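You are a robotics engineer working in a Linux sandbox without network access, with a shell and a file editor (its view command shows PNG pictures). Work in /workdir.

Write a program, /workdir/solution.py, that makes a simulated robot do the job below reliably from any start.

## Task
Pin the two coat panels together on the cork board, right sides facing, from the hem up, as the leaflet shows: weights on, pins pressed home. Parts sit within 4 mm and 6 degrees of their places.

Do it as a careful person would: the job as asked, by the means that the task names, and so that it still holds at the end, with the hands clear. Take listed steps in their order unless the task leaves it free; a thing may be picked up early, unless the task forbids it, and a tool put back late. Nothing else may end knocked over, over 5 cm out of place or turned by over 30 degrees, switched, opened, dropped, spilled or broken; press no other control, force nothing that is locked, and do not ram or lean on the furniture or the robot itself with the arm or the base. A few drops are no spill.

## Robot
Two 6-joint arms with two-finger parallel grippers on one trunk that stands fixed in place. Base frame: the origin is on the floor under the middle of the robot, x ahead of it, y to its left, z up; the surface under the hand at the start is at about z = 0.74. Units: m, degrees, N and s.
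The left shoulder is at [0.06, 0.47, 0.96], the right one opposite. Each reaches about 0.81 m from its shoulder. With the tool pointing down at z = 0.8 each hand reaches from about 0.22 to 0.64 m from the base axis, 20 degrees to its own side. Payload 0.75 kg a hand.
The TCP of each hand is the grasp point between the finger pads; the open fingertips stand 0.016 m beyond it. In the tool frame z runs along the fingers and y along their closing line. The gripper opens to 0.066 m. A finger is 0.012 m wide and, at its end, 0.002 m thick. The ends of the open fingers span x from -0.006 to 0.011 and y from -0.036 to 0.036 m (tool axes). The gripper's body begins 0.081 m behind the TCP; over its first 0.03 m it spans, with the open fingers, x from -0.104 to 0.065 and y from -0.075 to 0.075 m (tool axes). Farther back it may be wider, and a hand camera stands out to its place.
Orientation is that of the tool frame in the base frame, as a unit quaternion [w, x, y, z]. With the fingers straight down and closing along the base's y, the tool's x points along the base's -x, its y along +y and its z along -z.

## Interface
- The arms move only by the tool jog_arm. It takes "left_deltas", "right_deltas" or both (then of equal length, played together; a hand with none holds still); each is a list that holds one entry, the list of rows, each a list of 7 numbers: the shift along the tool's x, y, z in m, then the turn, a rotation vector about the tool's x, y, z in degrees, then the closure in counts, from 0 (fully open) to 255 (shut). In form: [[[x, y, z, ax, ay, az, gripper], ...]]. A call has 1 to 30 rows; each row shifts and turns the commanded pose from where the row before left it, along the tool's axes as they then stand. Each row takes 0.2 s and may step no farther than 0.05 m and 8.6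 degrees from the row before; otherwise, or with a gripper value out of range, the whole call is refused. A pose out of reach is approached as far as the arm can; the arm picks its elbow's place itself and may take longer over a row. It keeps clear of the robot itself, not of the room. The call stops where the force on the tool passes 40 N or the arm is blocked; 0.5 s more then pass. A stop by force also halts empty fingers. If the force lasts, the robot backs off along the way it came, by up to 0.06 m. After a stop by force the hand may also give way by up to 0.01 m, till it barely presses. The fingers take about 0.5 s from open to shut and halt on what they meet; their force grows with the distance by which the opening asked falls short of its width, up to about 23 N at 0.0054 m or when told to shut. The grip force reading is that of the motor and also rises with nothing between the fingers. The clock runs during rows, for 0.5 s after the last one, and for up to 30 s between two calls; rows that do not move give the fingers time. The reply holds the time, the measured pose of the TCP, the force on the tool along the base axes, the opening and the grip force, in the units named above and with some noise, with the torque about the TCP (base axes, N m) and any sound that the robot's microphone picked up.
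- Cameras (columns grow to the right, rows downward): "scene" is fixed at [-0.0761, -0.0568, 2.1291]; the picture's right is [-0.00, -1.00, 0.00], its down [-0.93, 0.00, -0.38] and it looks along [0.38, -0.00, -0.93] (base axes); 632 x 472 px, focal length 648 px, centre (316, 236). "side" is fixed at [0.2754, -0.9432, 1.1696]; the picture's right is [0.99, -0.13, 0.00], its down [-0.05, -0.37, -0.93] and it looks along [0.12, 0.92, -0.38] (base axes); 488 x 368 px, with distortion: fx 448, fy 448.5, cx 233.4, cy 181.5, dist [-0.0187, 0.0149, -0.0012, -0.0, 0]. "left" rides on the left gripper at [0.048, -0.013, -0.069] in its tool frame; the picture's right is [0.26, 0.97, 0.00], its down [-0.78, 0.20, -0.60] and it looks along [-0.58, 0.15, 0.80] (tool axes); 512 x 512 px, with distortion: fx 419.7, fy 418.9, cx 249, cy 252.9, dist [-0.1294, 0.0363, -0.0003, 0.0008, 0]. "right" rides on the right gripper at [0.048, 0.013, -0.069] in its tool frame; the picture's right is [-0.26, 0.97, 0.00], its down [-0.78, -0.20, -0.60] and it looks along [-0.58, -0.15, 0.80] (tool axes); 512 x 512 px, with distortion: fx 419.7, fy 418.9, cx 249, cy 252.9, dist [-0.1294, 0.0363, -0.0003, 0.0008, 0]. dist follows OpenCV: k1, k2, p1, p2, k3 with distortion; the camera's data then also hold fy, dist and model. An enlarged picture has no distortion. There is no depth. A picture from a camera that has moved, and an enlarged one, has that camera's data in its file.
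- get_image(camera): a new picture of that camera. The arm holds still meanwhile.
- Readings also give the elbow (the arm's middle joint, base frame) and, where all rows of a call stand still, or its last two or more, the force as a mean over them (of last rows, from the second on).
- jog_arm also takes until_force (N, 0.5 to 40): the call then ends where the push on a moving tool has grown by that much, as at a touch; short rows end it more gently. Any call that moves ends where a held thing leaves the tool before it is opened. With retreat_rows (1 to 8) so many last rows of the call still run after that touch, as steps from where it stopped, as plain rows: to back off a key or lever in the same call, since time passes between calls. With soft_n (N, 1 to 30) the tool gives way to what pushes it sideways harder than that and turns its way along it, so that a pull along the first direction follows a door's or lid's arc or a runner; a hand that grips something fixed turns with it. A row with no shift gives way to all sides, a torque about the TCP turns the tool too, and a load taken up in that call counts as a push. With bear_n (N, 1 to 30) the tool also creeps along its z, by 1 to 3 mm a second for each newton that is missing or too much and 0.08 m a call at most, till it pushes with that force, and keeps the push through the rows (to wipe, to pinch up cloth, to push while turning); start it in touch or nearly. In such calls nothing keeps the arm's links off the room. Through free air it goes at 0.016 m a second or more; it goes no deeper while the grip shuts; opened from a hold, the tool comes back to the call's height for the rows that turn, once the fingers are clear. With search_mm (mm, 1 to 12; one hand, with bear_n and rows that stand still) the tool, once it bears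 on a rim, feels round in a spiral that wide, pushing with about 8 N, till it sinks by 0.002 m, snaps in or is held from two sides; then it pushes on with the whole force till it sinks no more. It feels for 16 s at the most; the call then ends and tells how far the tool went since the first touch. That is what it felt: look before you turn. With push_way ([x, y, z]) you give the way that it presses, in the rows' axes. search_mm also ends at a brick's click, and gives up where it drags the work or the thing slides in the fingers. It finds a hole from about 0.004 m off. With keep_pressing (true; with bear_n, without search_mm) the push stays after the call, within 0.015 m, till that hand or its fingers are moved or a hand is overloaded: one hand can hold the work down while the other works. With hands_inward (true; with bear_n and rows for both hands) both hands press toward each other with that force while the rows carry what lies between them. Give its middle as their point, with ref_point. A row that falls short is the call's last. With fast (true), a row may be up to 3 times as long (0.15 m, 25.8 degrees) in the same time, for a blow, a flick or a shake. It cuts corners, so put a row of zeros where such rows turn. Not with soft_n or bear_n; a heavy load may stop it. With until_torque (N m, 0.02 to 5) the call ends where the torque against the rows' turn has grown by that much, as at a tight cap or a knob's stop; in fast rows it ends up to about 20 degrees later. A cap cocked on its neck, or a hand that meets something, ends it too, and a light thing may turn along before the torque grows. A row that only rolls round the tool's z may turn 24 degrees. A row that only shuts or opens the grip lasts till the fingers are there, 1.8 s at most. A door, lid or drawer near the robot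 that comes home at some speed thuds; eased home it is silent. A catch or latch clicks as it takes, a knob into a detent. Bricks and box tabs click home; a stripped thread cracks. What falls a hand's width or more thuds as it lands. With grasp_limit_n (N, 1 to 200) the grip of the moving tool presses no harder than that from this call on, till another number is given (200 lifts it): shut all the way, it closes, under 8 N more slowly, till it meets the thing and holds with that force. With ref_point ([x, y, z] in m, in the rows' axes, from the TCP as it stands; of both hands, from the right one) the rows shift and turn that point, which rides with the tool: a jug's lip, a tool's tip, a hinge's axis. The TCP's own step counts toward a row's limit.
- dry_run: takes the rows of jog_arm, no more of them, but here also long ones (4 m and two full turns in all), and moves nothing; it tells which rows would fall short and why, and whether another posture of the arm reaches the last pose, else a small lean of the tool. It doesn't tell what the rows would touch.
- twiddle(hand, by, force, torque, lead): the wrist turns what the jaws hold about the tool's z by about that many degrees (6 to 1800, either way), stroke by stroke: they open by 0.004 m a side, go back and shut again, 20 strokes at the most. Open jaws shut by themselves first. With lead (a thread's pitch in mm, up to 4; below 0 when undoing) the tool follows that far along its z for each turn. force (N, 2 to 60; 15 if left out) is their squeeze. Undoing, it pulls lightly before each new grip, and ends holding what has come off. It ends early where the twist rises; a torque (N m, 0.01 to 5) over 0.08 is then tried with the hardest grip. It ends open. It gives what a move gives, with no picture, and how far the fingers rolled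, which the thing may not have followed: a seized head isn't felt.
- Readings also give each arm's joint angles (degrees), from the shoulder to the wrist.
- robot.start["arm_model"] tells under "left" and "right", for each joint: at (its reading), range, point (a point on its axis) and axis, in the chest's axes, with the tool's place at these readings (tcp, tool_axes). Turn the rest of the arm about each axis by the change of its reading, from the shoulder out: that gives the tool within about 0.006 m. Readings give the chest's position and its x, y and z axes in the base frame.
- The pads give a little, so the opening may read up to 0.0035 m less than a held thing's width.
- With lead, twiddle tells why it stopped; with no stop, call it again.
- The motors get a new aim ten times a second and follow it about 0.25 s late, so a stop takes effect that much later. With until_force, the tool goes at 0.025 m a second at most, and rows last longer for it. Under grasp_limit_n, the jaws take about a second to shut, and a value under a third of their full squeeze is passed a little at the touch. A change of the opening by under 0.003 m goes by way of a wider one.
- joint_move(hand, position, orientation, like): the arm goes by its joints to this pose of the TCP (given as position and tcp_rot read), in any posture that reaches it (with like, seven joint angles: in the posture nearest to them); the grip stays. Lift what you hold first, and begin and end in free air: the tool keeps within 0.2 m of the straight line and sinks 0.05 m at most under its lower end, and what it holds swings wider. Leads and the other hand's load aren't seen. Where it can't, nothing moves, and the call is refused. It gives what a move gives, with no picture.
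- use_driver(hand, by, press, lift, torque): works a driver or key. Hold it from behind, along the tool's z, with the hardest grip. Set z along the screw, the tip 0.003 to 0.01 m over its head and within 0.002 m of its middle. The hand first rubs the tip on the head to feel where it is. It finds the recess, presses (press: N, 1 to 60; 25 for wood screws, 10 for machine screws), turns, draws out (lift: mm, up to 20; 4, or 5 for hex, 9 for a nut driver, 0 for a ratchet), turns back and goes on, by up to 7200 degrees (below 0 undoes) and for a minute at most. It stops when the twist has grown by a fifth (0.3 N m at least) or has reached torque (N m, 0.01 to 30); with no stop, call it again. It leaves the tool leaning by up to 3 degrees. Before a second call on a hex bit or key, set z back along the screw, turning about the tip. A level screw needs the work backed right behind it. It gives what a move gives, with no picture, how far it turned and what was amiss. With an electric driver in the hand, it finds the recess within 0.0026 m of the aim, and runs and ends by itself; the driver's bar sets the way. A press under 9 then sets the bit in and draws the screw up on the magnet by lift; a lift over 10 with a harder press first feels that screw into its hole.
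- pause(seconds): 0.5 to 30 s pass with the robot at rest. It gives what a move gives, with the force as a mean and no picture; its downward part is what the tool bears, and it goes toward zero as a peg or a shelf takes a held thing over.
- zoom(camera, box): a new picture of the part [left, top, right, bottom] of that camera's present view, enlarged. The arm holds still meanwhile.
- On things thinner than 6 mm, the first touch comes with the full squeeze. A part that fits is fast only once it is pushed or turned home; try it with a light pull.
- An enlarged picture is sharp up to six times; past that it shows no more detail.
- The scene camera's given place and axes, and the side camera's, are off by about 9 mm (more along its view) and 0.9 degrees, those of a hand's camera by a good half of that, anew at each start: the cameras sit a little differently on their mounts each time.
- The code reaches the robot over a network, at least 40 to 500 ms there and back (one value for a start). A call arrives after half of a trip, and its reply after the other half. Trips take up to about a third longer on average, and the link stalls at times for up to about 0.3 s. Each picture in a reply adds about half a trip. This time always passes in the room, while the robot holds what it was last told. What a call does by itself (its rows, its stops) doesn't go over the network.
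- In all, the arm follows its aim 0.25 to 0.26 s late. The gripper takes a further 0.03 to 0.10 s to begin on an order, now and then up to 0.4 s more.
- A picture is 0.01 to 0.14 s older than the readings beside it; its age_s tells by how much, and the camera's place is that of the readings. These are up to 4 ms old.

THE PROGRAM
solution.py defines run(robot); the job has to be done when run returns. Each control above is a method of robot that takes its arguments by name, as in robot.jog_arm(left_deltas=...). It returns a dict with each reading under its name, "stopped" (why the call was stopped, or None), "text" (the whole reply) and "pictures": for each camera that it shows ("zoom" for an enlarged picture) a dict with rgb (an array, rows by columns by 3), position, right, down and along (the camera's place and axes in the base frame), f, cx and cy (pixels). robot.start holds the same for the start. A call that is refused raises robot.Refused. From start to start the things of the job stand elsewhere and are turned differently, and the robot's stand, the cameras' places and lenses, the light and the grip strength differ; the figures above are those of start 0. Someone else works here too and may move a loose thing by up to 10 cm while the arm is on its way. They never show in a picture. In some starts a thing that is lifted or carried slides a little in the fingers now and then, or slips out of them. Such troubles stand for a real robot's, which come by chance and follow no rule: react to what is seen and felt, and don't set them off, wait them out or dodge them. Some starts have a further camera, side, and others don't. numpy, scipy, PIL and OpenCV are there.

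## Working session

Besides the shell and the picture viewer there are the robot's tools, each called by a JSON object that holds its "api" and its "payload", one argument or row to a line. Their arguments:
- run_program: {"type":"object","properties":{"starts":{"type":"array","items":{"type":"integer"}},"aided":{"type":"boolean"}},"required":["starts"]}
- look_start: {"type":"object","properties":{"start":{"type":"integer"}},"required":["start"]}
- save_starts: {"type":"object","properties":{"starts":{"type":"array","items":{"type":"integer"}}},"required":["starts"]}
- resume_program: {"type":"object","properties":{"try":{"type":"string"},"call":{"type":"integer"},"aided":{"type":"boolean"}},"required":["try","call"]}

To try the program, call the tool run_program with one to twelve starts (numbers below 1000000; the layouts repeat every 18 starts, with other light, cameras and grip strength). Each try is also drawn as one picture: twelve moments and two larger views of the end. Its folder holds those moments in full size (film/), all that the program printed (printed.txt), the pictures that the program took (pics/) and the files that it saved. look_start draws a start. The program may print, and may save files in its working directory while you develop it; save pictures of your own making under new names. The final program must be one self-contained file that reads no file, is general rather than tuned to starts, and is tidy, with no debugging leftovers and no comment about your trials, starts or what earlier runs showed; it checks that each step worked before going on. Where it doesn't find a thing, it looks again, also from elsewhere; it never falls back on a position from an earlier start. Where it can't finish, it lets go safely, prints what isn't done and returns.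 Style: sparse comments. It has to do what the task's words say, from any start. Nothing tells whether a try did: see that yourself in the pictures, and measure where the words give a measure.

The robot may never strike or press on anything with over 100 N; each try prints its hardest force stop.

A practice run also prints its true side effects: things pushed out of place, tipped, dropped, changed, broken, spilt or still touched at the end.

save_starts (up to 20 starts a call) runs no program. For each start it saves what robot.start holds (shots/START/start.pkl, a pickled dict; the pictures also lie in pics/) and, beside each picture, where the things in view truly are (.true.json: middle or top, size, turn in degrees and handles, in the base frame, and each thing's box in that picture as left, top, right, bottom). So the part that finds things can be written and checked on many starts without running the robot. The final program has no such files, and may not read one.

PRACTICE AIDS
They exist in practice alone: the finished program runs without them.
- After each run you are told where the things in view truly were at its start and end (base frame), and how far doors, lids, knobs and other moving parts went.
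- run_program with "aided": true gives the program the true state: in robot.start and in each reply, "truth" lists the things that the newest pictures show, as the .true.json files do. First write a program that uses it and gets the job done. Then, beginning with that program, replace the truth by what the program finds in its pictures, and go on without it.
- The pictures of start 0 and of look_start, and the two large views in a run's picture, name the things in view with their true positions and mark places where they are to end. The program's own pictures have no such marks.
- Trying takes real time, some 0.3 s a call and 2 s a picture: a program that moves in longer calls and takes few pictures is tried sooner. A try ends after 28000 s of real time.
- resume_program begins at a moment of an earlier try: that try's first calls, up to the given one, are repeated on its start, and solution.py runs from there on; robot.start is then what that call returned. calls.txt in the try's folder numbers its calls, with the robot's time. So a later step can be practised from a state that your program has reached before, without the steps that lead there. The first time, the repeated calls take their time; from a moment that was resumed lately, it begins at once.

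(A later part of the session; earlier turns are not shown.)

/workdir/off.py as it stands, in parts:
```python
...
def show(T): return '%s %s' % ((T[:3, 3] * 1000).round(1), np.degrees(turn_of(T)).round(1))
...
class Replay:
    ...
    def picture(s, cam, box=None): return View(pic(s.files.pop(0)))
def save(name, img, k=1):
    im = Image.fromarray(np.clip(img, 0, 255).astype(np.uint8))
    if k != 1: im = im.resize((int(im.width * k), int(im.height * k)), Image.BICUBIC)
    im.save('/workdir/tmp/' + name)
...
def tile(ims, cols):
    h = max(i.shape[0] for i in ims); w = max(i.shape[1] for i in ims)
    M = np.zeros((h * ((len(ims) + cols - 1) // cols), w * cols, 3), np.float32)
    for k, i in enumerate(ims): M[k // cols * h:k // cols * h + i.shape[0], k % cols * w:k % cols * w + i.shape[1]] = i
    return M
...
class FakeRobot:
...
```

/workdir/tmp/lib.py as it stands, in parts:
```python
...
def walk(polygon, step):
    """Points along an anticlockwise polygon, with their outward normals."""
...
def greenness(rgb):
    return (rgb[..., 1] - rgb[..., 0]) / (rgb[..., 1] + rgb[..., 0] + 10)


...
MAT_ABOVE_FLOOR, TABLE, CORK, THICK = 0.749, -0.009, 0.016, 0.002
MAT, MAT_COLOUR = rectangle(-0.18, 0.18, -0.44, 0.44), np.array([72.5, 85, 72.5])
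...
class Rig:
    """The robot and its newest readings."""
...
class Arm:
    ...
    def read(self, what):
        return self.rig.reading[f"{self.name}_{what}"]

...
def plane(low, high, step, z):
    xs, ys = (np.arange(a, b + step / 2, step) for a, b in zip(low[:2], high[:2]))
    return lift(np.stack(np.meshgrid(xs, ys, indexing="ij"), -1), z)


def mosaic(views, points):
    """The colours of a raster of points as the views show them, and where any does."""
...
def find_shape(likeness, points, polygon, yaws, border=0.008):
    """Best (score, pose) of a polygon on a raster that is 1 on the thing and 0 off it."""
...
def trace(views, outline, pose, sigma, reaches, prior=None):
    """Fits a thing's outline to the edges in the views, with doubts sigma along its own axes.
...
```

{"api": "run_program", "payload": {
  "starts": [126,127,128,130,131,132,133,134,137,138,139,143],
  "aided": true
}}

```text
start 126: the program ran to its end; ended at 1661 s after 668 calls; force stops 0; side effects: none; picture: runs/061_start126/film.png
truly, at the start (base frame, m): trial side panel middle [0.443, 0.176, 0.764], turned -90.0 degrees; trial front panel middle [0.443, -0.229, 0.764], turned 90.0 degrees; brass cloth weight middle [0.392, 0.411, 0.762], turned 128.0 degrees; brass cloth weight middle [0.496, 0.348, 0.765], turned -176.0 degrees; push pin middle [0.33, -0.353, 0.768], turned -90.0 degrees; push pin middle [0.297, -0.408, 0.754], turned -176.0 degrees; push pin middle [0.36, -0.314, 0.754], turned 72.0 degrees; push pin middle [0.381, -0.463, 0.754], turned 99.0 degrees; push pin middle [0.415, -0.324, 0.754], turned 121.0 degrees; push pin middle [0.497, -0.461, 0.754], turned -70.0 degrees; push pin middle [0.501, -0.312, 0.754], turned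 114.0 degrees; push pin middle [0.537, -0.436, 0.754], turned 64.0 degrees; push pin middle [0.584, -0.38, 0.754], turned 54.0 degrees; pinning board middle [0.44, -0.04, 0.761], turned -90.0 degrees; seam kit board middle [0.44, -0.04, 0.752], turned -90.0 degrees
truly, at the end (base frame, m): trial side panel middle [0.443, -0.041, 0.766], turned -90.0 degrees; trial front panel middle [0.443, -0.07, 0.768], turned -90.0 degrees; brass cloth weight middle [0.389, -0.025, 0.783], turned -22.0 degrees; brass cloth weight middle [0.326, -0.019, 0.783], turned 139.0 degrees; push pin middle [0.315, -0.093, 0.773], turned 80.0 degrees; push pin middle [0.523, -0.071, 0.773], turned 100.0 degrees; push pin middle [0.463, -0.069, 0.772], turned 138.0 degrees; push pin middle [0.345, -0.088, 0.773], turned 140.0 degrees; push pin middle [0.553, -0.068, 0.772], turned -98.0 degrees; push pin middle [0.374, -0.084, 0.772], turned 164.0 degrees; push pin middle [0.493, -0.069, 0.772], turned 162.0 degrees; push pin middle [0.404, -0.079, 0.773], turned 137.0 degrees; push pin middle [0.434, -0.073, 0.773], turned 136.0 degrees
Setback: no brass weight is in sight.
Setback: the red pin is not where it was.

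start 127: the program ran to its end; ended at 1576 s after 734 calls; force stops 0; side effects: none; picture: runs/061_start127/film.png
truly, at the start (base frame, m): trial side panel middle [0.543, 0.276, 0.764], turned -90.0 degrees; trial front panel middle [0.543, -0.129, 0.764], turned 90.0 degrees; brass cloth weight middle [0.504, 0.384, 0.765], turned 87.0 degrees; brass cloth weight middle [0.642, 0.473, 0.765], turned -106.0 degrees; push pin middle [0.407, -0.273, 0.768], turned 72.0 degrees; push pin middle [0.464, -0.363, 0.754], turned -92.0 degrees; push pin middle [0.48, -0.253, 0.768], turned -90.0 degrees; push pin middle [0.478, -0.334, 0.754], turned -19.0 degrees; push pin middle [0.53, -0.253, 0.768], turned -90.0 degrees; push pin middle [0.574, -0.368, 0.754], turned 61.0 degrees; push pin middle [0.576, -0.282, 0.769], turned 73.0 degrees; push pin middle [0.655, -0.368, 0.754], turned 104.0 degrees; push pin middle [0.667, -0.263, 0.754], turned -91.0 degrees; pinning board middle [0.54, 0.06, 0.761], turned -90.0 degrees; seam kit board middle [0.54, 0.06, 0.752], turned -90.0 degrees
truly, at the end (base frame, m): trial side panel middle [0.541, 0.062, 0.766], turned -90.0 degrees; trial front panel middle [0.541, 0.033, 0.768], turned -90.0 degrees; brass cloth weight middle [0.423, 0.087, 0.783], turned 52.0 degrees; brass cloth weight middle [0.487, 0.076, 0.783], turned -152.0 degrees; push pin middle [0.531, 0.029, 0.773], turned -42.0 degrees; push pin middle [0.472, 0.019, 0.772], turned 133.0 degrees; push pin middle [0.442, 0.015, 0.772], turned -47.0 degrees; push pin middle [0.62, 0.03, 0.772], turned 117.0 degrees; push pin middle [0.412, 0.01, 0.772], turned -55.0 degrees; push pin middle [0.561, 0.033, 0.773], turned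 135.0 degrees; push pin middle [0.501, 0.024, 0.772], turned -41.0 degrees; push pin middle [0.591, 0.033, 0.773], turned 70.0 degrees; push pin middle [0.65, 0.034, 0.772], turned -63.0 degrees
Setback: the weight is not on its ring.
Setback: the white pin was stuck in the block.
Setback: there is no way to set the white pin.

start 128: the program ran to its end; ended at 1970 s after 809 calls; force stops 0; side effects: none; picture: runs/061_start128/film.png
truly, at the start (base frame, m): trial side panel middle [0.443, 0.226, 0.764], turned -90.0 degrees; trial front panel middle [0.443, -0.179, 0.764], turned 90.0 degrees; brass cloth weight middle [0.277, 0.347, 0.765], turned -121.0 degrees; brass cloth weight middle [0.488, 0.335, 0.765], turned 14.0 degrees; push pin middle [0.265, -0.297, 0.754], turned -143.0 degrees; push pin middle [0.277, -0.396, 0.754], turned -15.0 degrees; push pin middle [0.345, -0.26, 0.754], turned 96.0 degrees; push pin middle [0.434, -0.402, 0.754], turned 159.0 degrees; push pin middle [0.426, -0.276, 0.754], turned -99.0 degrees; push pin middle [0.489, -0.388, 0.755], turned -18.0 degrees; push pin middle [0.481, -0.252, 0.754], turned 114.0 degrees; push pin middle [0.517, -0.381, 0.754], turned -147.0 degrees; push pin middle [0.564, -0.312, 0.754], turned -144.0 degrees; pinning board middle [0.44, 0.01, 0.761], turned -90.0 degrees; seam kit board middle [0.44, 0.01, 0.752], turned -90.0 degrees; seam leaflet middle [0.756, 0.073, 0.873], turned -91.0 degrees
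truly, at the end (base frame, m): trial side panel middle [0.442, 0.011, 0.766], turned -90.0 degrees; trial front panel middle [0.442, -0.017, 0.768], turned -90.0 degrees; brass cloth weight middle [0.389, 0.026, 0.783], turned 71.0 degrees; brass cloth weight middle [0.325, 0.037, 0.783], turned -27.0 degrees; push pin middle [0.314, -0.04, 0.773], turned 173.0 degrees; push pin middle [0.462, -0.017, 0.772], turned 160.0 degrees; push pin middle [0.343, -0.036, 0.773], turned 134.0 degrees; push pin middle [0.522, -0.02, 0.773], turned 112.0 degrees; push pin middle [0.433, -0.021, 0.772], turned 165.0 degrees; push pin middle [0.373, -0.031, 0.773], turned 166.0 degrees; push pin middle [0.403, -0.026, 0.772], turned 143.0 degrees; push pin middle [0.492, -0.017, 0.772], turned 130.0 degrees; push pin middle [0.552, -0.016, 0.772], turned 166.0 degrees
Setback: the brass weight slipped.
Setback: the weight is not on its ring.
Setback: there is no way to set the white pin.
Setback: there is no way to set the white pin.

start 130: the program ran to its end; ended at 1243 s after 586 calls; force stops 0; side effects: none; picture: runs/061_start130/film.png
truly, at the start (base frame, m): trial side panel middle [0.443, 0.176, 0.764], turned -90.0 degrees; trial front panel middle [0.443, -0.229, 0.764], turned 90.0 degrees; brass cloth weight middle [0.326, 0.38, 0.765], turned -171.0 degrees; brass cloth weight middle [0.514, 0.362, 0.765], turned -71.0 degrees; push pin middle [0.3, -0.337, 0.755], turned 174.0 degrees; push pin middle [0.349, -0.489, 0.745], turned 56.0 degrees; push pin middle [0.367, -0.319, 0.755], turned -115.0 degrees; push pin middle [0.423, -0.446, 0.755], turned 52.0 degrees; push pin middle [0.406, -0.3, 0.755], turned 154.0 degrees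; push pin middle [0.471, -0.441, 0.755], turned -33.0 degrees; push pin middle [0.513, -0.306, 0.755], turned -25.0 degrees; push pin middle [0.508, -0.456, 0.755], turned -172.0 degrees; push pin middle [0.557, -0.367, 0.754], turned 2.0 degrees; pinning board middle [0.44, -0.04, 0.761], turned -90.0 degrees; seam kit board middle [0.44, -0.04, 0.752], turned -90.0 degrees; seam leaflet middle [0.774, -0.012, 0.873], turned -86.0 degrees
truly, at the end (base frame, m): trial side panel middle [0.442, -0.04, 0.766], turned -90.0 degrees; trial front panel middle [0.442, -0.068, 0.768], turned -90.0 degrees; brass cloth weight middle [0.389, -0.024, 0.783], turned -80.0 degrees; brass cloth weight middle [0.327, -0.015, 0.783], turned -124.0 degrees; push pin middle [0.432, -0.072, 0.772], turned 163.0 degrees; push pin middle [0.462, -0.068, 0.772], turned -134.0 degrees; push pin middle [0.522, -0.071, 0.773], turned 148.0 degrees; push pin middle [0.343, -0.087, 0.773], turned 133.0 degrees; push pin middle [0.313, -0.091, 0.772], turned 142.0 degrees; push pin middle [0.403, -0.077, 0.772], turned 139.0 degrees; push pin middle [0.492, -0.068, 0.772], turned -171.0 degrees; push pin middle [0.373, -0.082, 0.773], turned 170.0 degrees; push pin middle [0.551, -0.067, 0.772], turned 131.0 degrees

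start 131: the program ran to its end; ended at 1453 s after 653 calls; force stops 0; side effects: none; picture: runs/061_start131/film.png
truly, at the start (base frame, m): trial side panel middle [0.543, 0.226, 0.764], turned -90.0 degrees; trial front panel middle [0.543, -0.179, 0.764], turned 90.0 degrees; brass cloth weight middle [0.451, 0.337, 0.765], turned 60.0 degrees; brass cloth weight middle [0.623, 0.464, 0.761], turned -56.0 degrees; push pin middle [0.463, -0.241, 0.754], turned 39.0 degrees; push pin middle [0.412, -0.386, 0.754], turned 172.0 degrees; push pin middle [0.493, -0.277, 0.754], turned -108.0 degrees; push pin middle [0.486, -0.386, 0.754], turned -23.0 degrees; push pin middle [0.53, -0.303, 0.768], turned -90.0 degrees; push pin middle [0.591, -0.405, 0.754], turned -34.0 degrees; push pin middle [0.634, -0.288, 0.769], turned 117.0 degrees; push pin middle [0.659, -0.407, 0.754], turned -26.0 degrees; push pin middle [0.667, -0.249, 0.754], turned -166.0 degrees; pinning board middle [0.54, 0.01, 0.761], turned -90.0 degrees; seam kit board middle [0.54, 0.01, 0.752], turned -90.0 degrees
truly, at the end (base frame, m): trial side panel middle [0.54, 0.01, 0.766], turned -90.0 degrees; trial front panel middle [0.54, -0.019, 0.768], turned -90.0 degrees; brass cloth weight middle [0.423, 0.035, 0.783], turned 13.0 degrees; brass cloth weight middle [0.487, 0.026, 0.783], turned 163.0 degrees; push pin middle [0.53, -0.022, 0.773], turned 104.0 degrees; push pin middle [0.59, -0.019, 0.772], turned 102.0 degrees; push pin middle [0.619, -0.021, 0.773], turned 134.0 degrees; push pin middle [0.5, -0.027, 0.772], turned 161.0 degrees; push pin middle [0.411, -0.041, 0.772], turned -63.0 degrees; push pin middle [0.47, -0.032, 0.772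], turned 156.0 degrees; push pin middle [0.56, -0.019, 0.772], turned -26.0 degrees; push pin middle [0.441, -0.036, 0.773], turned 166.0 degrees; push pin middle [0.649, -0.018, 0.772], turned -170.0 degrees
Setback: the brass weight is not where it was.
Setback: the white pin was stuck in the block.

start 132: the program ran to its end; ended at 1384 s after 534 calls; force stops 0; side effects: none; picture: runs/061_start132/film.png
truly, at the start (base frame, m): trial side panel middle [0.493, 0.176, 0.764], turned -90.0 degrees; trial front panel middle [0.493, -0.229, 0.764], turned 90.0 degrees; brass cloth weight middle [0.426, 0.389, 0.765], turned 63.0 degrees; brass cloth weight middle [0.594, 0.317, 0.765], turned 23.0 degrees; push pin middle [0.352, -0.372, 0.755], turned -5.0 degrees; push pin middle [0.386, -0.463, 0.754], turned 32.0 degrees; push pin middle [0.43, -0.353, 0.768], turned -90.0 degrees; push pin middle [0.453, -0.432, 0.754], turned 0.0 degrees; push pin middle [0.48, -0.353, 0.768], turned -90.0 degrees; push pin middle [0.505, -0.398, 0.768], turned -90.0 degrees; push pin middle [0.53, -0.353, 0.768], turned -90.0 degrees; push pin middle [0.606, -0.458, 0.754], turned -107.0 degrees; push pin middle [0.61, -0.315, 0.754], turned -44.0 degrees; seam kit board middle [0.49, -0.04, 0.752], turned -90.0 degrees; pinning board middle [0.49, -0.04, 0.761], turned -90.0 degrees
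truly, at the end (base frame, m): trial side panel middle [0.493, -0.039, 0.766], turned -90.0 degrees; trial front panel middle [0.493, -0.068, 0.768], turned -90.0 degrees; brass cloth weight middle [0.377, -0.016, 0.783], turned 16.0 degrees; brass cloth weight middle [0.439, -0.025, 0.783], turned -14.0 degrees; push pin middle [0.602, -0.066, 0.772], turned 161.0 degrees; push pin middle [0.423, -0.082, 0.772], turned 136.0 degrees; push pin middle [0.542, -0.068, 0.772], turned 82.0 degrees; push pin middle [0.513, -0.068, 0.772], turned 73.0 degrees; push pin middle [0.364, -0.091, 0.772], turned -57.0 degrees; push pin middle [0.394, -0.086, 0.772], turned -40.0 degrees; push pin middle [0.453, -0.077, 0.773], turned -48.0 degrees; push pin middle [0.572, -0.07, 0.772], turned 124.0 degrees; push pin middle [0.483, -0.072, 0.773], turned 169.0 degrees

start 133: the program ran to its end; ended at 1219 s after 585 calls; force stops 0; side effects: none; picture: runs/061_start133/film.png
truly, at the start (base frame, m): trial side panel middle [0.443, 0.276, 0.764], turned -90.0 degrees; trial front panel middle [0.443, -0.129, 0.764], turned 90.0 degrees; brass cloth weight middle [0.394, 0.472, 0.765], turned 33.0 degrees; brass cloth weight middle [0.559, 0.413, 0.765], turned -83.0 degrees; push pin middle [0.304, -0.202, 0.754], turned -95.0 degrees; push pin middle [0.269, -0.284, 0.754], turned -48.0 degrees; push pin middle [0.364, -0.215, 0.754], turned -128.0 degrees; push pin middle [0.392, -0.341, 0.754], turned 105.0 degrees; push pin middle [0.43, -0.253, 0.768], turned -90.0 degrees; push pin middle [0.457, -0.376, 0.754], turned 95.0 degrees; push pin middle [0.48, -0.253, 0.768], turned -90.0 degrees; push pin middle [0.516, -0.341, 0.754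], turned 76.0 degrees; push pin middle [0.567, -0.261, 0.754], turned 90.0 degrees; pinning board middle [0.44, 0.06, 0.761], turned -90.0 degrees; seam kit board middle [0.44, 0.06, 0.752], turned -90.0 degrees
truly, at the end (base frame, m): trial side panel middle [0.442, 0.06, 0.766], turned -90.0 degrees; trial front panel middle [0.442, 0.031, 0.768], turned -90.0 degrees; brass cloth weight middle [0.388, 0.075, 0.783], turned -24.0 degrees; brass cloth weight middle [0.324, 0.084, 0.783], turned -149.0 degrees; push pin middle [0.432, 0.027, 0.773], turned 173.0 degrees; push pin middle [0.521, 0.029, 0.772], turned 153.0 degrees; push pin middle [0.402, 0.022, 0.772], turned 172.0 degrees; push pin middle [0.492, 0.031, 0.772], turned -43.0 degrees; push pin middle [0.313, 0.008, 0.772], turned -58.0 degrees; push pin middle [0.373, 0.017, 0.772], turned 137.0 degrees; push pin middle [0.343, 0.013, 0.773], turned -42.0 degrees; push pin middle [0.462, 0.031, 0.772], turned -8.0 degrees; push pin middle [0.551, 0.033, 0.772], turned 113.0 degrees

start 134: the program ran to its end; ended at 1384 s after 609 calls; force stops 0; side effects: none; picture: runs/061_start134/film.png
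truly, at the start (base frame, m): trial side panel middle [0.493, 0.226, 0.764], turned -90.0 degrees; trial front panel middle [0.493, -0.179, 0.764], turned 90.0 degrees; brass cloth weight middle [0.401, 0.347, 0.765], turned 125.0 degrees; brass cloth weight middle [0.513, 0.385, 0.765], turned 86.0 degrees; push pin middle [0.333, -0.3, 0.754], turned -126.0 degrees; push pin middle [0.404, -0.428, 0.754], turned 109.0 degrees; push pin middle [0.405, -0.271, 0.754], turned -98.0 degrees; push pin middle [0.451, -0.449, 0.745], turned 141.0 degrees; push pin middle [0.446, -0.266, 0.754], turned -120.0 degrees; push pin middle [0.509, -0.42, 0.754], turned -126.0 degrees; push pin middle [0.509, -0.26, 0.755], turned -169.0 degrees; push pin middle [0.545, -0.41, 0.754], turned 146.0 degrees; push pin middle [0.634, -0.278, 0.754], turned -39.0 degrees; pinning board middle [0.49, 0.01, 0.761], turned -90.0 degrees; seam kit board middle [0.49, 0.01, 0.752], turned -90.0 degrees
truly, at the end (base frame, m): trial side panel middle [0.493, 0.011, 0.766], turned -90.0 degrees; trial front panel middle [0.493, -0.018, 0.768], turned -90.0 degrees; brass cloth weight middle [0.439, 0.026, 0.783], turned 83.0 degrees; brass cloth weight middle [0.376, 0.034, 0.783], turned 42.0 degrees; push pin middle [0.602, -0.016, 0.772], turned 164.0 degrees; push pin middle [0.394, -0.036, 0.773], turned 134.0 degrees; push pin middle [0.512, -0.017, 0.772], turned 20.0 degrees; push pin middle [0.364, -0.04, 0.772], turned 85.0 degrees; push pin middle [0.453, -0.026, 0.772], turned 171.0 degrees; push pin middle [0.423, -0.031, 0.772], turned -130.0 degrees; push pin middle [0.572, -0.02, 0.772], turned 132.0 degrees; push pin middle [0.483, -0.021, 0.773], turned 171.0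 degrees
Setback: the narrow panel has slid.

start 137: the program ran to its end; ended at 1455 s after 645 calls; force stops 0; side effects: none; picture: runs/061_start137/film.png
truly, at the start (base frame, m): trial side panel middle [0.543, 0.276, 0.764], turned -90.0 degrees; trial front panel middle [0.543, -0.129, 0.764], turned 90.0 degrees; brass cloth weight middle [0.43, 0.411, 0.765], turned -96.0 degrees; brass cloth weight middle [0.595, 0.515, 0.761], turned 50.0 degrees; push pin middle [0.368, -0.217, 0.754], turned -88.0 degrees; push pin middle [0.476, -0.348, 0.754], turned 131.0 degrees; push pin middle [0.456, -0.199, 0.754], turned -137.0 degrees; push pin middle [0.505, -0.298, 0.768], turned -90.0 degrees; push pin middle [0.496, -0.203, 0.754], turned -72.0 degrees; push pin middle [0.527, -0.325, 0.754], turned 63.0 degrees; push pin middle [0.592, -0.221, 0.754], turned 121.0 degrees; push pin middle [0.596, -0.361, 0.754], turned -176.0 degrees; push pin middle [0.675, -0.231, 0.754], turned -91.0 degrees; pinning board middle [0.54, 0.06, 0.761], turned -90.0 degrees; seam kit board middle [0.54, 0.06, 0.752], turned -90.0 degrees
truly, at the end (base frame, m): trial side panel middle [0.541, 0.061, 0.766], turned -90.0 degrees; trial front panel middle [0.541, 0.032, 0.768], turned -90.0 degrees; brass cloth weight middle [0.425, 0.084, 0.783], turned -133.0 degrees; brass cloth weight middle [0.487, 0.076, 0.783], turned -76.0 degrees; push pin middle [0.532, 0.029, 0.772], turned 138.0 degrees; push pin middle [0.472, 0.019, 0.772], turned -140.0 degrees; push pin middle [0.443, 0.014, 0.772], turned -48.0 degrees; push pin middle [0.413, 0.009, 0.772], turned 156.0 degrees; push pin middle [0.591, 0.033, 0.772], turned 132.0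 degrees; push pin middle [0.651, 0.034, 0.772], turned 55.0 degrees
Setback: the weight is not on its ring.
Setback: there is no way to set the white pin.

start 138: the program ran to its end; ended at 1865 s after 733 calls; force stops 0; side effects: none; picture: runs/061_start138/film.png
truly, at the start (base frame, m): trial side panel middle [0.443, 0.176, 0.764], turned -90.0 degrees; trial front panel middle [0.443, -0.229, 0.764], turned 90.0 degrees; brass cloth weight middle [0.369, 0.411, 0.762], turned -138.0 degrees; brass cloth weight middle [0.479, 0.418, 0.76], turned 115.0 degrees; push pin middle [0.302, -0.339, 0.754], turned 5.0 degrees; push pin middle [0.366, -0.44, 0.755], turned 6.0 degrees; push pin middle [0.389, -0.324, 0.754], turned -89.0 degrees; push pin middle [0.426, -0.38, 0.769], turned -116.0 degrees; push pin middle [0.45, -0.286, 0.754], turned 96.0 degrees; push pin middle [0.455, -0.398, 0.768], turned -90.0 degrees; push pin middle [0.569, -0.286, 0.754], turned -123.0 degrees; push pin middle [0.55, -0.452, 0.754], turned 63.0 degrees; push pin middle [0.61, -0.319, 0.755], turned 25.0 degrees; seam kit board middle [0.44, -0.04, 0.752], turned -90.0 degrees; pinning board middle [0.44, -0.04, 0.761], turned -90.0 degrees; seam leaflet middle [0.765, -0.147, 0.873], turned -91.0 degrees
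truly, at the end (base frame, m): trial side panel middle [0.442, -0.04, 0.766], turned -90.0 degrees; trial front panel middle [0.442, -0.069, 0.768], turned -90.0 degrees; brass cloth weight middle [0.388, -0.024, 0.783], turned 76.0 degrees; brass cloth weight middle [0.324, -0.016, 0.783], turned -32.0 degrees; push pin middle [0.551, -0.067, 0.772], turned 165.0 degrees; push pin middle [0.343, -0.087, 0.772], turned 139.0 degrees; push pin middle [0.521, -0.071, 0.772], turned -176.0 degrees; push pin middle [0.492, -0.069, 0.772], turned 137.0 degrees; push pin middle [0.313, -0.092, 0.773], turned 145.0 degrees; push pin middle [0.373, -0.083, 0.772], turned -162.0 degrees; push pin middle [0.402, -0.078, 0.773], turned 169.0 degrees; push pin middle [0.462, -0.069, 0.772], turned 137.0 degrees; push pin middle [0.432, -0.073, 0.773], turned 139.0 degrees
Setback: the weight is not on its ring.
Setback: no brass weight is in sight.
Setback: the white pin was stuck in the block.

start 139: the program ran to its end; ended at 459 s after 241 calls; force stops 0; side effects: none; picture: runs/061_start139/film.png
truly, at the start (base frame, m): trial side panel middle [0.443, 0.276, 0.764], turned -90.0 degrees; trial front panel middle [0.443, -0.129, 0.764], turned 90.0 degrees; brass cloth weight middle [0.409, 0.445, 0.765], turned 49.0 degrees; brass cloth weight middle [0.543, 0.395, 0.765], turned -60.0 degrees; push pin middle [0.292, -0.275, 0.754], turned -90.0 degrees; push pin middle [0.279, -0.301, 0.754], turned 75.0 degrees; push pin middle [0.38, -0.253, 0.768], turned -90.0 degrees; push pin middle [0.362, -0.329, 0.755], turned -120.0 degrees; push pin middle [0.421, -0.223, 0.754], turned -87.0 degrees; push pin middle [0.438, -0.381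, 0.754], turned -118.0 degrees; push pin middle [0.48, -0.253, 0.768], turned -90.0 degrees; push pin middle [0.566, -0.227, 0.754], turned -140.0 degrees; pinning board middle [0.44, 0.06, 0.761], turned -90.0 degrees; seam kit board middle [0.44, 0.06, 0.752], turned -90.0 degrees
truly, at the end (base frame, m): trial side panel middle [0.444, 0.275, 0.764], turned -90.0 degrees; trial front panel middle [0.443, -0.129, 0.764], turned 90.0 degrees; brass cloth weight middle [0.409, 0.445, 0.765], turned 49.0 degrees; brass cloth weight middle [0.543, 0.395, 0.765], turned -60.0 degrees; push pin middle [0.292, -0.275, 0.754], turned -90.0 degrees; push pin middle [0.279, -0.301, 0.754], turned 75.0 degrees; push pin middle [0.38, -0.253, 0.768], turned -90.0 degrees; push pin middle [0.362, -0.329, 0.755], turned -120.0 degrees; push pin middle [0.421, -0.223, 0.754], turned -87.0 degrees; push pin middle [0.438, -0.381, 0.754], turned -118.0 degrees; push pin middle [0.48, -0.253, 0.768], turned -90.0 degrees; push pin middle [0.476, -0.349, 0.754], turned 96.0 degrees; push pin middle [0.566, -0.227, 0.754], turned -140.0 degrees
Setback: the mat's grid is not clear.
Setback: the wide panel is not where it was.
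Setback: there is no way to carry the wide panel.
Setback: the wide panel is not where it was.
Setback: there is no way to carry the wide panel.
Setback: the wide panel is not where it was.
Setback: the mat's grid is not clear.
Setback: the wide panel is not where it was.
Setback: there is no way to carry the wide panel.
Setback: there is no way to carry the wide panel.

start 143: the program ran to its end; ended at 1527 s after 676 calls; force stops 0; side effects: none; picture: runs/061_start143/film.png
truly, at the start (base frame, m): trial side panel middle [0.443, 0.276, 0.764], turned -90.0 degrees; trial front panel middle [0.443, -0.129, 0.764], turned 90.0 degrees; brass cloth weight middle [0.381, 0.512, 0.761], turned -91.0 degrees; brass cloth weight middle [0.518, 0.386, 0.765], turned 139.0 degrees; push pin middle [0.301, -0.239, 0.754], turned -26.0 degrees; push pin middle [0.363, -0.344, 0.754], turned -61.0 degrees; push pin middle [0.377, -0.219, 0.754], turned -16.0 degrees; push pin middle [0.45, -0.37, 0.754], turned -102.0 degrees; push pin middle [0.426, -0.273, 0.768], turned 17.0 degrees; push pin middle [0.497, -0.358, 0.754], turned -143.0 degrees; push pin middle [0.48, -0.253, 0.768], turned -90.0 degrees; push pin middle [0.566, -0.363, 0.754], turned -37.0 degrees; push pin middle [0.584, -0.223, 0.754], turned 111.0 degrees; pinning board middle [0.44, 0.06, 0.761], turned -90.0 degrees; seam kit board middle [0.44, 0.06, 0.752], turned -90.0 degrees
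truly, at the end (base frame, m): trial side panel middle [0.442, 0.06, 0.766], turned -90.0 degrees; trial front panel middle [0.442, 0.031, 0.768], turned -91.0 degrees; brass cloth weight middle [0.388, 0.075, 0.783], turned 127.0 degrees; brass cloth weight middle [0.325, 0.084, 0.783], turned 104.0 degrees; push pin middle [0.551, 0.032, 0.773], turned 167.0 degrees; push pin middle [0.492, 0.031, 0.772], turned 139.0 degrees; push pin middle [0.521, 0.029, 0.773], turned -177.0 degrees; push pin middle [0.462, 0.031, 0.772], turned 168.0 degrees; push pin middle [0.313, 0.008, 0.772], turned -98.0 degrees; push pin middle [0.373, 0.017, 0.772], turned 173.0 degrees; push pin middle [0.343, 0.013, 0.772], turned -57.0 degrees; push pin middle [0.402, 0.022, 0.773], turned 125.0 degrees; push pin middle [0.432, 0.027, 0.772], turned 135.0 degrees
Setback: the red pin was stuck in the block.
```

```bash
cd /workdir; for d in runs/061*; do echo $(basename $d) $(grep END $d/log.txt); done; W=190 ./R 061_start139 0 241 "fix|cheapest|seen|dump|shown|starts" | grep -v "^[0-9]* loose" | cut -c1-170 | head -70
```

```text
061_start126 [655 3976/707] END True snaps 9
061_start127 [716 3953/534] END True snaps 9
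061_start128 [791 4397/833] END True snaps 9
061_start130 [568 2960/375] END True snaps 9
061_start131 [645 3647/508] END True snaps 9
061_start132 [527 3238/364] END True snaps 9
061_start133 [575 2893/368] END True snaps 9
061_start134 [596 3156/391] END True snaps 9
061_start137 [636 3902/525] END True snaps 9
061_start138 [712 4881/928] END True snaps 9
061_start139 [240 2377/608] END False snaps 0
061_start143 [653 3583/500] END True snaps 9
15 mat 58 223 [-8.6 -44.1 -5.3] [-2.4 0.3 -0.2]
15 RAISED the mat's grid is not clear
15 FAILURE the mat's grid is not clear 
16 TRUTH side [453 266 12] 0/0 front [453 -139 12] 180/180 b[419 435 13]/0 b[553 385 13]/0 p[302 -285 2]/90 p[289 -311 2]/90 p[390 -263 16]/0 p[372 -339 3]/90 p[431 -233 
29 mat 309 331 [-4.7 -5.8 8.2] [-0.3 0.2 -0.]
29 MAT [453.11 155.03] 0.048
29 board 0.996 [0. -80.1 16.] [0. -0. -0.]
29 narrow panel 0.634 [3.8 -219.6 -18.] [180. -0.2 0.]
29 narrow panel 0.145 [-210. 428.6 -4.9] [-29.2 11.8 -96.]
29 wide panel 0.507 [6.6 217.6 -16.] [0. 0. -0.]
29 wide panel 0.215 [-222.5 390.1 6.8] [-111.4 -118.8 35.]
29 STEP 0 find the kit True clock 5.8
29 REFUSED joint_move it found no way there; nothing moved
51 board 0.994 [-0. -80.1 16.] [0. -0. -0.]
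51 STEP 1 calibrate the left arm True clock 84.7
72 board 0.994 [-0. -80.1 16.] [0. -0. -0.]
72 STEP 2 calibrate the right arm True clock 120.2
72 STEP 3 free the pins True clock 120.2
72 carry left 0.059 [43.5 -8.7 15.] [1.1 180. 0.]
75 glance 0.15 [0.1 4.7 -0.7] [0. -0. 0.6]
75 RAISED the wide panel is not where it was
75 FAILURE the wide panel is not where it was 
76 TRUTH side [4 113 22] 0/17 front [3 -289 12] 180/180 b[-31 285 13]/0 b[103 235 13]/0 p[-148 -435 2]/90 p[-161 -461 2]/90 p[-60 -413 16]/0 p[-78 -489 3]/90 p[-19 -383 2
93 mat 261 339 [-10.8 -10.2 6.1] [-0.6 0.2 -0.1]
93 MAT [453.16 135.24] 0.038
93 board 0.322 [-1.9 -80.2 16.] [0. -0. -0.8]
93 board 0.997 [-0. -60.3 16.] [0. -0. -0.]
93 SLID [0.01 19.86 -0.]
93 narrow panel 0.158 [4. -240.5 -1.5] [164.2 2. -0.3]
93 narrow panel 0.678 [4.6 -219.7 -18.] [180. -0. 0.]
93 narrow panel 0.12 [-215.9 381.5 19.8] [-22.5 19.8 -95.4]
93 wide panel 0.228 [1.8 204.6 -16.] [-0. 0. 2.3]
93 wide panel 0.588 [2.4 215.1 -9.1] [9.3 0.7 0.2]
93 wide panel 0.161 [-224.5 413.8 20.] [-106.4 -115.9 22.8]
93 RAISED there is no way to carry the wide panel
93 FAILURE there is no way to carry the wide panel 
94 TRUTH side [4 115 12] 0/0 front [3 -289 12] 180/180 b[-31 285 13]/0 b[103 235 13]/0 p[-148 -435 2]/90 p[-161 -461 2]/90 p[-60 -413 16]/0 p[-78 -489 3]/90 p[-19 -383 2]
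111 mat 252 334 [-5.3 -7. 7.7] [-0.4 0.2 -0.]
111 MAT [453.15 155.02] 0.046
111 board 0.498 [0.5 -57.9 16.] [0. -0. 0.3]
111 board 0.993 [0. -80.1 16.] [0. -0. -0.]
111 SLID [0.05 -19.78 0.]
111 narrow panel 0.276 [8.7 -201.9 -18.] [179.6 12.2 -0.]
111 narrow panel 0.629 [3.4 -219.6 -18.] [180. -0.2 0.]
111 narrow panel 0.165 [-210.4 445. 15.9] [-23.2 18.8 -93.5]
111 wide panel 0.146 [0.4 233.5 -6.5] [8.2 -0.9 3.3]
111 wide panel 0.465 [4. 216.3 -16.] [-0. 0. 0.2]
111 wide panel 0.073 [-223.1 392. 19.4] [-112.3 -110. 22.8]
111 carry left 0.059 [43.5 -8.7 15.] [1.1 180. 0.]
115 glance 0.152 [0.6 2.8 -0.1] [0. 0.1 1.4]
115 RAISED the wide panel is not where it was
115 FAILURE the wide panel is not where it was 
116 TRUTH side [4 114 19] 0/12 front [3 -289 12] 180/180 b[-31 285 13]/0 b[103 235 13]/0 p[-148 -435 2]/90 p[-161 -461 2]/90 p[-60 -413 16]/0 p[-78 -489 3]/90 p[-19 -383 
134 mat 258 330 [-11. -6.3 7.3] [-0.4 0.2 -0.]
134 MAT [453.18 135.23] 0.041
134 board 0.358 [-1.6 -80.3 16.] [0. -0. -1.1]
134 board 0.997 [-0. -60.3 16.] [0. -0. -0.]
134 SLID [-0.04 19.79 -0.]
134 narrow panel 0.169 [-0.2 -240. -1.7] [164.2 1. -0.2]
134 narrow panel 0.675 [4.5 -219.7 -18.] [180. -0. 0.]
134 narrow panel 0.128 [-218.9 409.8 21.2] [-23.5 19.2 -99.4]
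134 wide panel 0.201 [1.9 199.8 -9.] [8.9 0.5 2.2]
134 wide panel 0.574 [2.5 214.9 -9.1] [9.3 0.7 0.2]
134 wide panel 0.18 [-224.3 413.9 20.3] [-106.4 -115.8 22.6]
134 RAISED there is no way to carry the wide panel
134 FAILURE there is no way to carry the wide panel 
135 TRUTH side [4 115 12] 0/0 front [3 -289 12] 180/180 b[-31 285 13]/0 b[103 235 13]/0 p[-148 -435 2]/90 p[-161 -461 2]/90 p[-60 -413 16]/0 p[-78 -489 3]/90 p[-19 -383 2
152 mat 250 331 [-4.8 -6.7 7.8] [-0.4 0.2 -0.]
152 MAT [453.17 155.04] 0.046
152 board 0.602 [0.7 -57.7 16.] [0. -0. 0.1]
```

View /workdir/runs/061_start139/pics/000_scene.png

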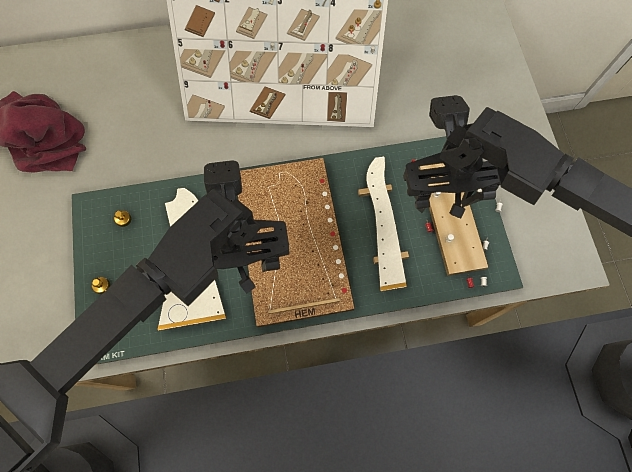

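```bash
cd /workdir && cat > tmp/t9.py <<'EOF'
exec(open('/workdir/off.py').read())
rig = Rig(FakeRobot('061_start139')); view = rig.picture('scene')
print(rig.mat_colours)
points = plane((0.05, -0.85), (1.0, 0.85), 0.005, MAT_ABOVE_FLOOR)
rgb = mosaic([view], points)[0]; g = greenness(rgb)
green = (g > 0.04).astype(np.uint8)
green2 = cv2.morphologyEx(cv2.morphologyEx(green, cv2.MORPH_OPEN, np.ones((3, 3))), cv2.MORPH_CLOSE, np.ones((9, 9)))
s, m = find_shape(green2, points, MAT, np.arange(-30, 30.1, 1), 0.016); print(s, show(m))
G = lambda a: np.dstack([a] * 3)[::-1, ::-1]
save('m.png', tile([rgb[::-1, ::-1], G(128 + g * 1000), G(green * 255.), G(green2 * 255.)], 2), 2)
EOF
python3 tmp/t9.py
```

```text
{'scene': [array([76.02, 90.05, 78.47], dtype=float32)]}
0.45133245 [460. 150. 749.] [0. 0. 0.]
```

View /workdir/tmp/m.png

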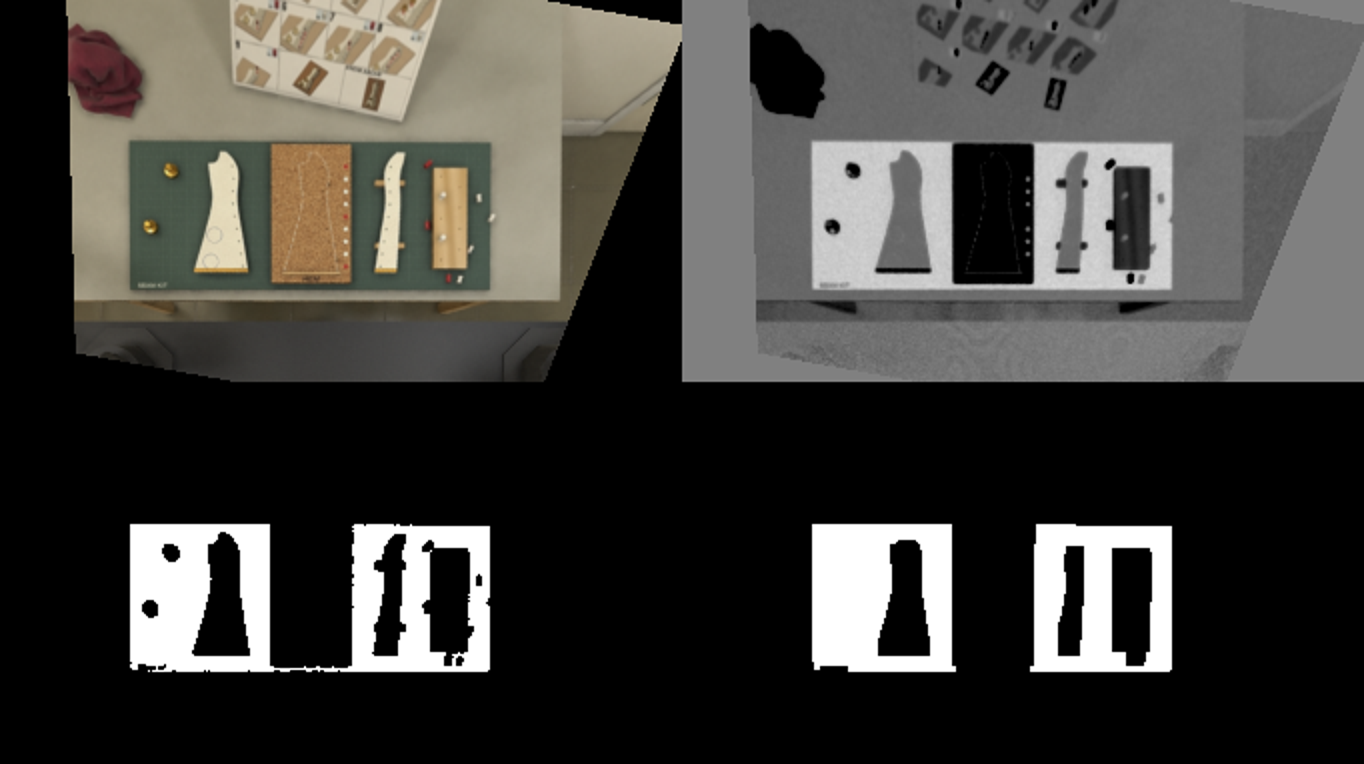

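```bash
cd /workdir && cat > tmp/t9.py <<'EOF'
exec(open('/workdir/off.py').read())
C = {}
for ls, c in (((1,11),(.54,.06)),((3,5,16),(.54,.01)),((0,4,12),(.44,-.04)),((2,),(.44,.01)),((7,13,14,17),(.44,.06)),((6,10),(.49,-.04)),((8,9),(.49,.01)),((15,),(.44,-.09))):
    for l in ls: C[l] = np.array(c)
seen = set(); rows = []
for d in sorted(glob.glob('/workdir/runs/0[56]*'))[::-1]:
    run = os.path.basename(d); n = int(run.split('start')[1].split('_')[0])
    r = FakeRobot(run)
    if n in seen or not r.files or 'scene' not in r.files[0]: continue
    seen.add(n); view = Rig(r).picture('scene')
    points = plane((0.05, -0.85), (1.0, 0.85), 0.005, MAT_ABOVE_FLOOR)
    green = cv2.morphologyEx((greenness(mosaic([view], points)[0]) > 0.04).astype(np.uint8), cv2.MORPH_OPEN, np.ones((3, 3)))
    green = cv2.morphologyEx(green, cv2.MORPH_CLOSE, np.ones((25, 25)))
    s, mat = find_shape(green, points, MAT + 0.008 * np.sign(MAT), np.arange(-4, 4.1, 1), 0.016)
    rim, normals = walk(MAT, 0.008)
    outline = rim, -normals, 0.003 * np.cross(Z, normals), np.full(len(rim), 0.002)
    view.soft = np.dstack([100 + 1000 * np.clip(greenness(view.soft), 0.01, 0.065)] * 3)
    sl, share = trace([view], lambda *_: outline, mat, [0.02] * 6, (0.03, 0.015, 0.006))
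    rows.append([n, s, *(mat[:2, 3] - C[n % 18]) * 1000, *(sl - mat)[:3, 3] * 1000, share])
rows = np.array(rows); print(len(rows)); print(rows[rows[:, 0] == 139]); print(rows.min(0)); print(rows.max(0)); print(rows[np.argsort(rows[:, -1])[:4]])
EOF
time python3 tmp/t9.py
grep -h "\] mat " runs/06[01]*/log.txt | awk '{print $4/$5, $4}' | sort -n | awk 'NR<=14' | xargs
for r in 126 138; do grep -nE "RAISED|loose|TRUTH" runs/061_start$r/log.txt | grep -B3 -A3 "RAISED no brass" | tr -s ' ' | cut -c1-150; done
```

```text
0.208 52 0.26009 58 0.754491 252 0.755287 250 0.769912 261 0.781818 258 0.891247 336 0.913158 347 0.915119 345 0.924528 392 0.933535 309 0.940541 348 0.94695 357 0.948905 390
169:[203 1579/304] loose r[ -20 -281 6] r[-109 -313 24]^ r[ 148 -343 5] w[ 67 -269 5] w[ 102 -398 5] w[-144 -362 5] w[ -54 -422 6] w[ 53 -422 6] w[ -7
170:[205 1600/306] loose r[ -20 -281 6] r[-109 -313 24]^ r[ 148 -343 5] w[ 67 -269 5] w[ 102 -398 5] w[-144 -362 5] w[ -54 -422 6] w[ 53 -422 6] w[ -7
171:[207 1661/323] loose r[ -20 -281 6] r[-109 -313 24]^ r[ 148 -343 5] w[ 67 -269 5] w[ 102 -398 5] w[-144 -362 5] w[ -54 -422 6] w[ 53 -422 6] w[ -7
172:[207 1661/323] RAISED no brass weight is in sight
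174:[208 1669/323] TRUTH side [ 2 -1 14] 0/0 front [ 3 -30 16] 0/0 b[-48 451 10]/29 b[ 0 -4 31]/0 p[-110 -313 16]/0 p[-143 -368 2]/90 p[ -80 -274 2]/9
200:[221 1853/367] loose b[-48 450 11]^ r[ -20 -281 6] r[-109 -313 24]^ r[ 149 -343 5] w[ 102 -398 5] w[ 66 -269 5] w[-144 -362 5] w[ -54 -421 5] w[ 5
232:[243 2024/401] RAISED the red pin is not where it was
210:[225 2156/453] loose r[ 15 -245 5] r[-138 -304 5] r[ 173 -284 6] w[ 115 -414 5] w[ -56 -283 5] w[ 124 -243 6] w[ -73 -405 5] w[ -15 -339 24]^ w[ 1
211:[227 2167/456] loose r[ 15 -245 5] r[-138 -304 5] r[ 173 -284 6] w[ 115 -414 5] w[ -56 -283 5] w[ 124 -243 6] w[ -73 -405 5] w[ -15 -339 24]^ w[ 1
212:[229 2200/468] loose r[ 15 -245 5] r[-138 -304 5] r[ 173 -284 6] w[ 115 -414 5] w[ -56 -283 5] w[ 124 -243 6] w[ -73 -405 5] w[ -15 -339 24]^ w[ 1
213:[229 2200/468] RAISED no brass weight is in sight
215:[230 2206/468] TRUTH side [52 0 14] 0/0 front [ 52 -29 16] 0/0 b[-21 451 10]/28 b[-14 8 31]/0 p[ -88 -299 2]/90 p[ -24 -400 3]/90 p[ -1 -284 2]/90
240:[242 2385/512] loose r[ 15 -245 5] r[ 173 -284 6] r[-138 -304 6] w[ 115 -414 5] w[ -56 -283 5] w[ 124 -243 6] w[ -73 -405 5] w[ -15 -339 24]^ w[ 1
243:[250 2493/559] loose r[ 15 -245 5] r[ 173 -284 6] r[-138 -304 6] w[ 115 -414 5] w[ -56 -283 5] w[ 124 -243 6] w[ -73 -405 5] w[ -15 -339 24]^ w[ 1Traceback (most recent call last):
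  File "/workdir/tmp/t9.py", line 8, in <module>
    r = FakeRobot(run)
  File "<string>", line 50, in __init__
  File "<string>", line 13, in pic
FileNotFoundError: [Errno 2] No such file or directory: '/workdir/runs/052_start67/pics/000_scene.json'

real	0m7.642s
user	0m7.425s
sys	0m0.266s
```

```bash
cd /workdir && sed -i "s|    r = FakeRobot(run)|    if not os.path.exists(d + '/pics/000_scene.json'): continue\n    r = FakeRobot(run)|" tmp/t9.py && python3 tmp/t9.py; for r in 126 138; do grep -E "loose|\] mat " runs/061_start$r/log.txt | tr -s ' ' | cut -c1-60 | head -22 | xargs -d'\n' | cut -c1-900; done; W=120 ./R 061_start126 10 20 "fix" | grep -E "brass" 
```

```text
57
[[139.     0.73  15.    15.     0.01   0.37  21.92   0.92]]
[ 54.     0.67 -35.   -40.   -12.58 -13.68 -24.52   0.89]
[209.     0.73  25.    25.    19.4   23.9   21.92   1.  ]
[[ 82.     0.69   5.   -15.    10.74  12.92 -16.69   0.89]
 [ 77.     0.68 -10.   -15.    12.34  14.43 -17.65   0.9 ]
 [127.     0.7    5.   -15.     6.45  11.56  -5.22   0.9 ]
 [ 96.     0.68  20.   -40.    13.17  23.9  -17.91   0.9 ]]
[11 31/5] mat 445 449 [ 0.9 20.9 16. ] [ 0.7 -0. 0. ] [11 161/38] loose b[ 56 388 14]^ r[ -20 -281 6] r[-109 -313  [180 879/136] loose r[ -20 -281 6] r[-109 -313 24]^ r[ 148 - [183 894/136] loose r[ -20 -281 6] r[-109 -313 24]^ r[ 148 - [185 923/144] loose r[ -20 -281 6] r[-109 -313 24]^ r[ 148 - [187 961/157] loose r[ -20 -281 6] r[-109 -313 24]^ r[ 148 - [189 981/163] loose r[ -20 -281 6] r[-109 -313 24]^ r[ 148 - [191 1133/204] loose r[ -20 -281 6] r[-109 -313 24]^ r[ 148  [193 1349/259] loose r[ -20 -281 6] r[-109 -313 24]^ r[ 148  [195 1393/268] loose r[ -20 -281 6] r[-109 -313 24]^ r[ 148  [197 1432/278] loose r[ -20 -281 6] r[-109 -313 24]^ r[ 148  [201 1497/290] loose r[ -20 -281 6]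 r[-109 -313 24]^ r[ 148  [203 1579/304] loose r[ -20 -281 6] r[-109 -313 24]^ r[ 148  [205 1600/306] loose r[ -20 -281 6] r[-109 -313 24]^ r[ 148  [207 1661/323] loose r[ -20 -281 6] r[-109 -313 24]^ 
[11 13/5] mat 451 453 [-13. 19.2 16.5] [ 0.6 0.5 -0.2] [11 92/48] loose b[ 39 456 11]^ r[ 15 -245 6] r[ 173 -284 6] [176 629/105] mat 584 589 [-13.1 18. 16.1] [ 0.6 0.5 -0.2] [176 833/150] loose b[-118 28 32]^ r[ 15 -245 5] r[-138 -304 [202 1119/207] loose r[ 15 -245 5] r[-138 -304 5] r[ 173 -28 [205 1138/209] loose r[ 15 -245 5] r[-138 -304 5] r[ 173 -28 [207 1181/231] loose r[ 15 -245 5] r[-138 -304 5] r[ 173 -28 [209 1265/247] loose r[ 15 -245 5] r[-138 -304 5] r[ 173 -28 [211 1438/293] loose r[ 15 -245 5] r[-138 -304 5] r[ 173 -28 [213 1647/342] loose r[ 15 -245 5] r[-138 -304 5] r[ 173 -28 [215 1989/421] loose r[ 15 -245 5] r[-138 -304 5] r[ 173 -28 [217 2054/433] loose r[ 15 -245 5] r[-138 -304 5] r[ 173 -28 [219 2097/441] loose r[ 15 -245 5] r[-138 -304 5] r[ 173 -28 [223 2134/448] loose r[ 15 -245 5] r[-138 -304 5] r[ 173 -28 [225 2156/453] loose r[ 15 -245 5] r[-138 -304 5] r[ 1
11 shown brass weight 0.732 0.905 270 [56.1 388.1 14.] [-0. 0. -0.] [0. 0. 1.]
```

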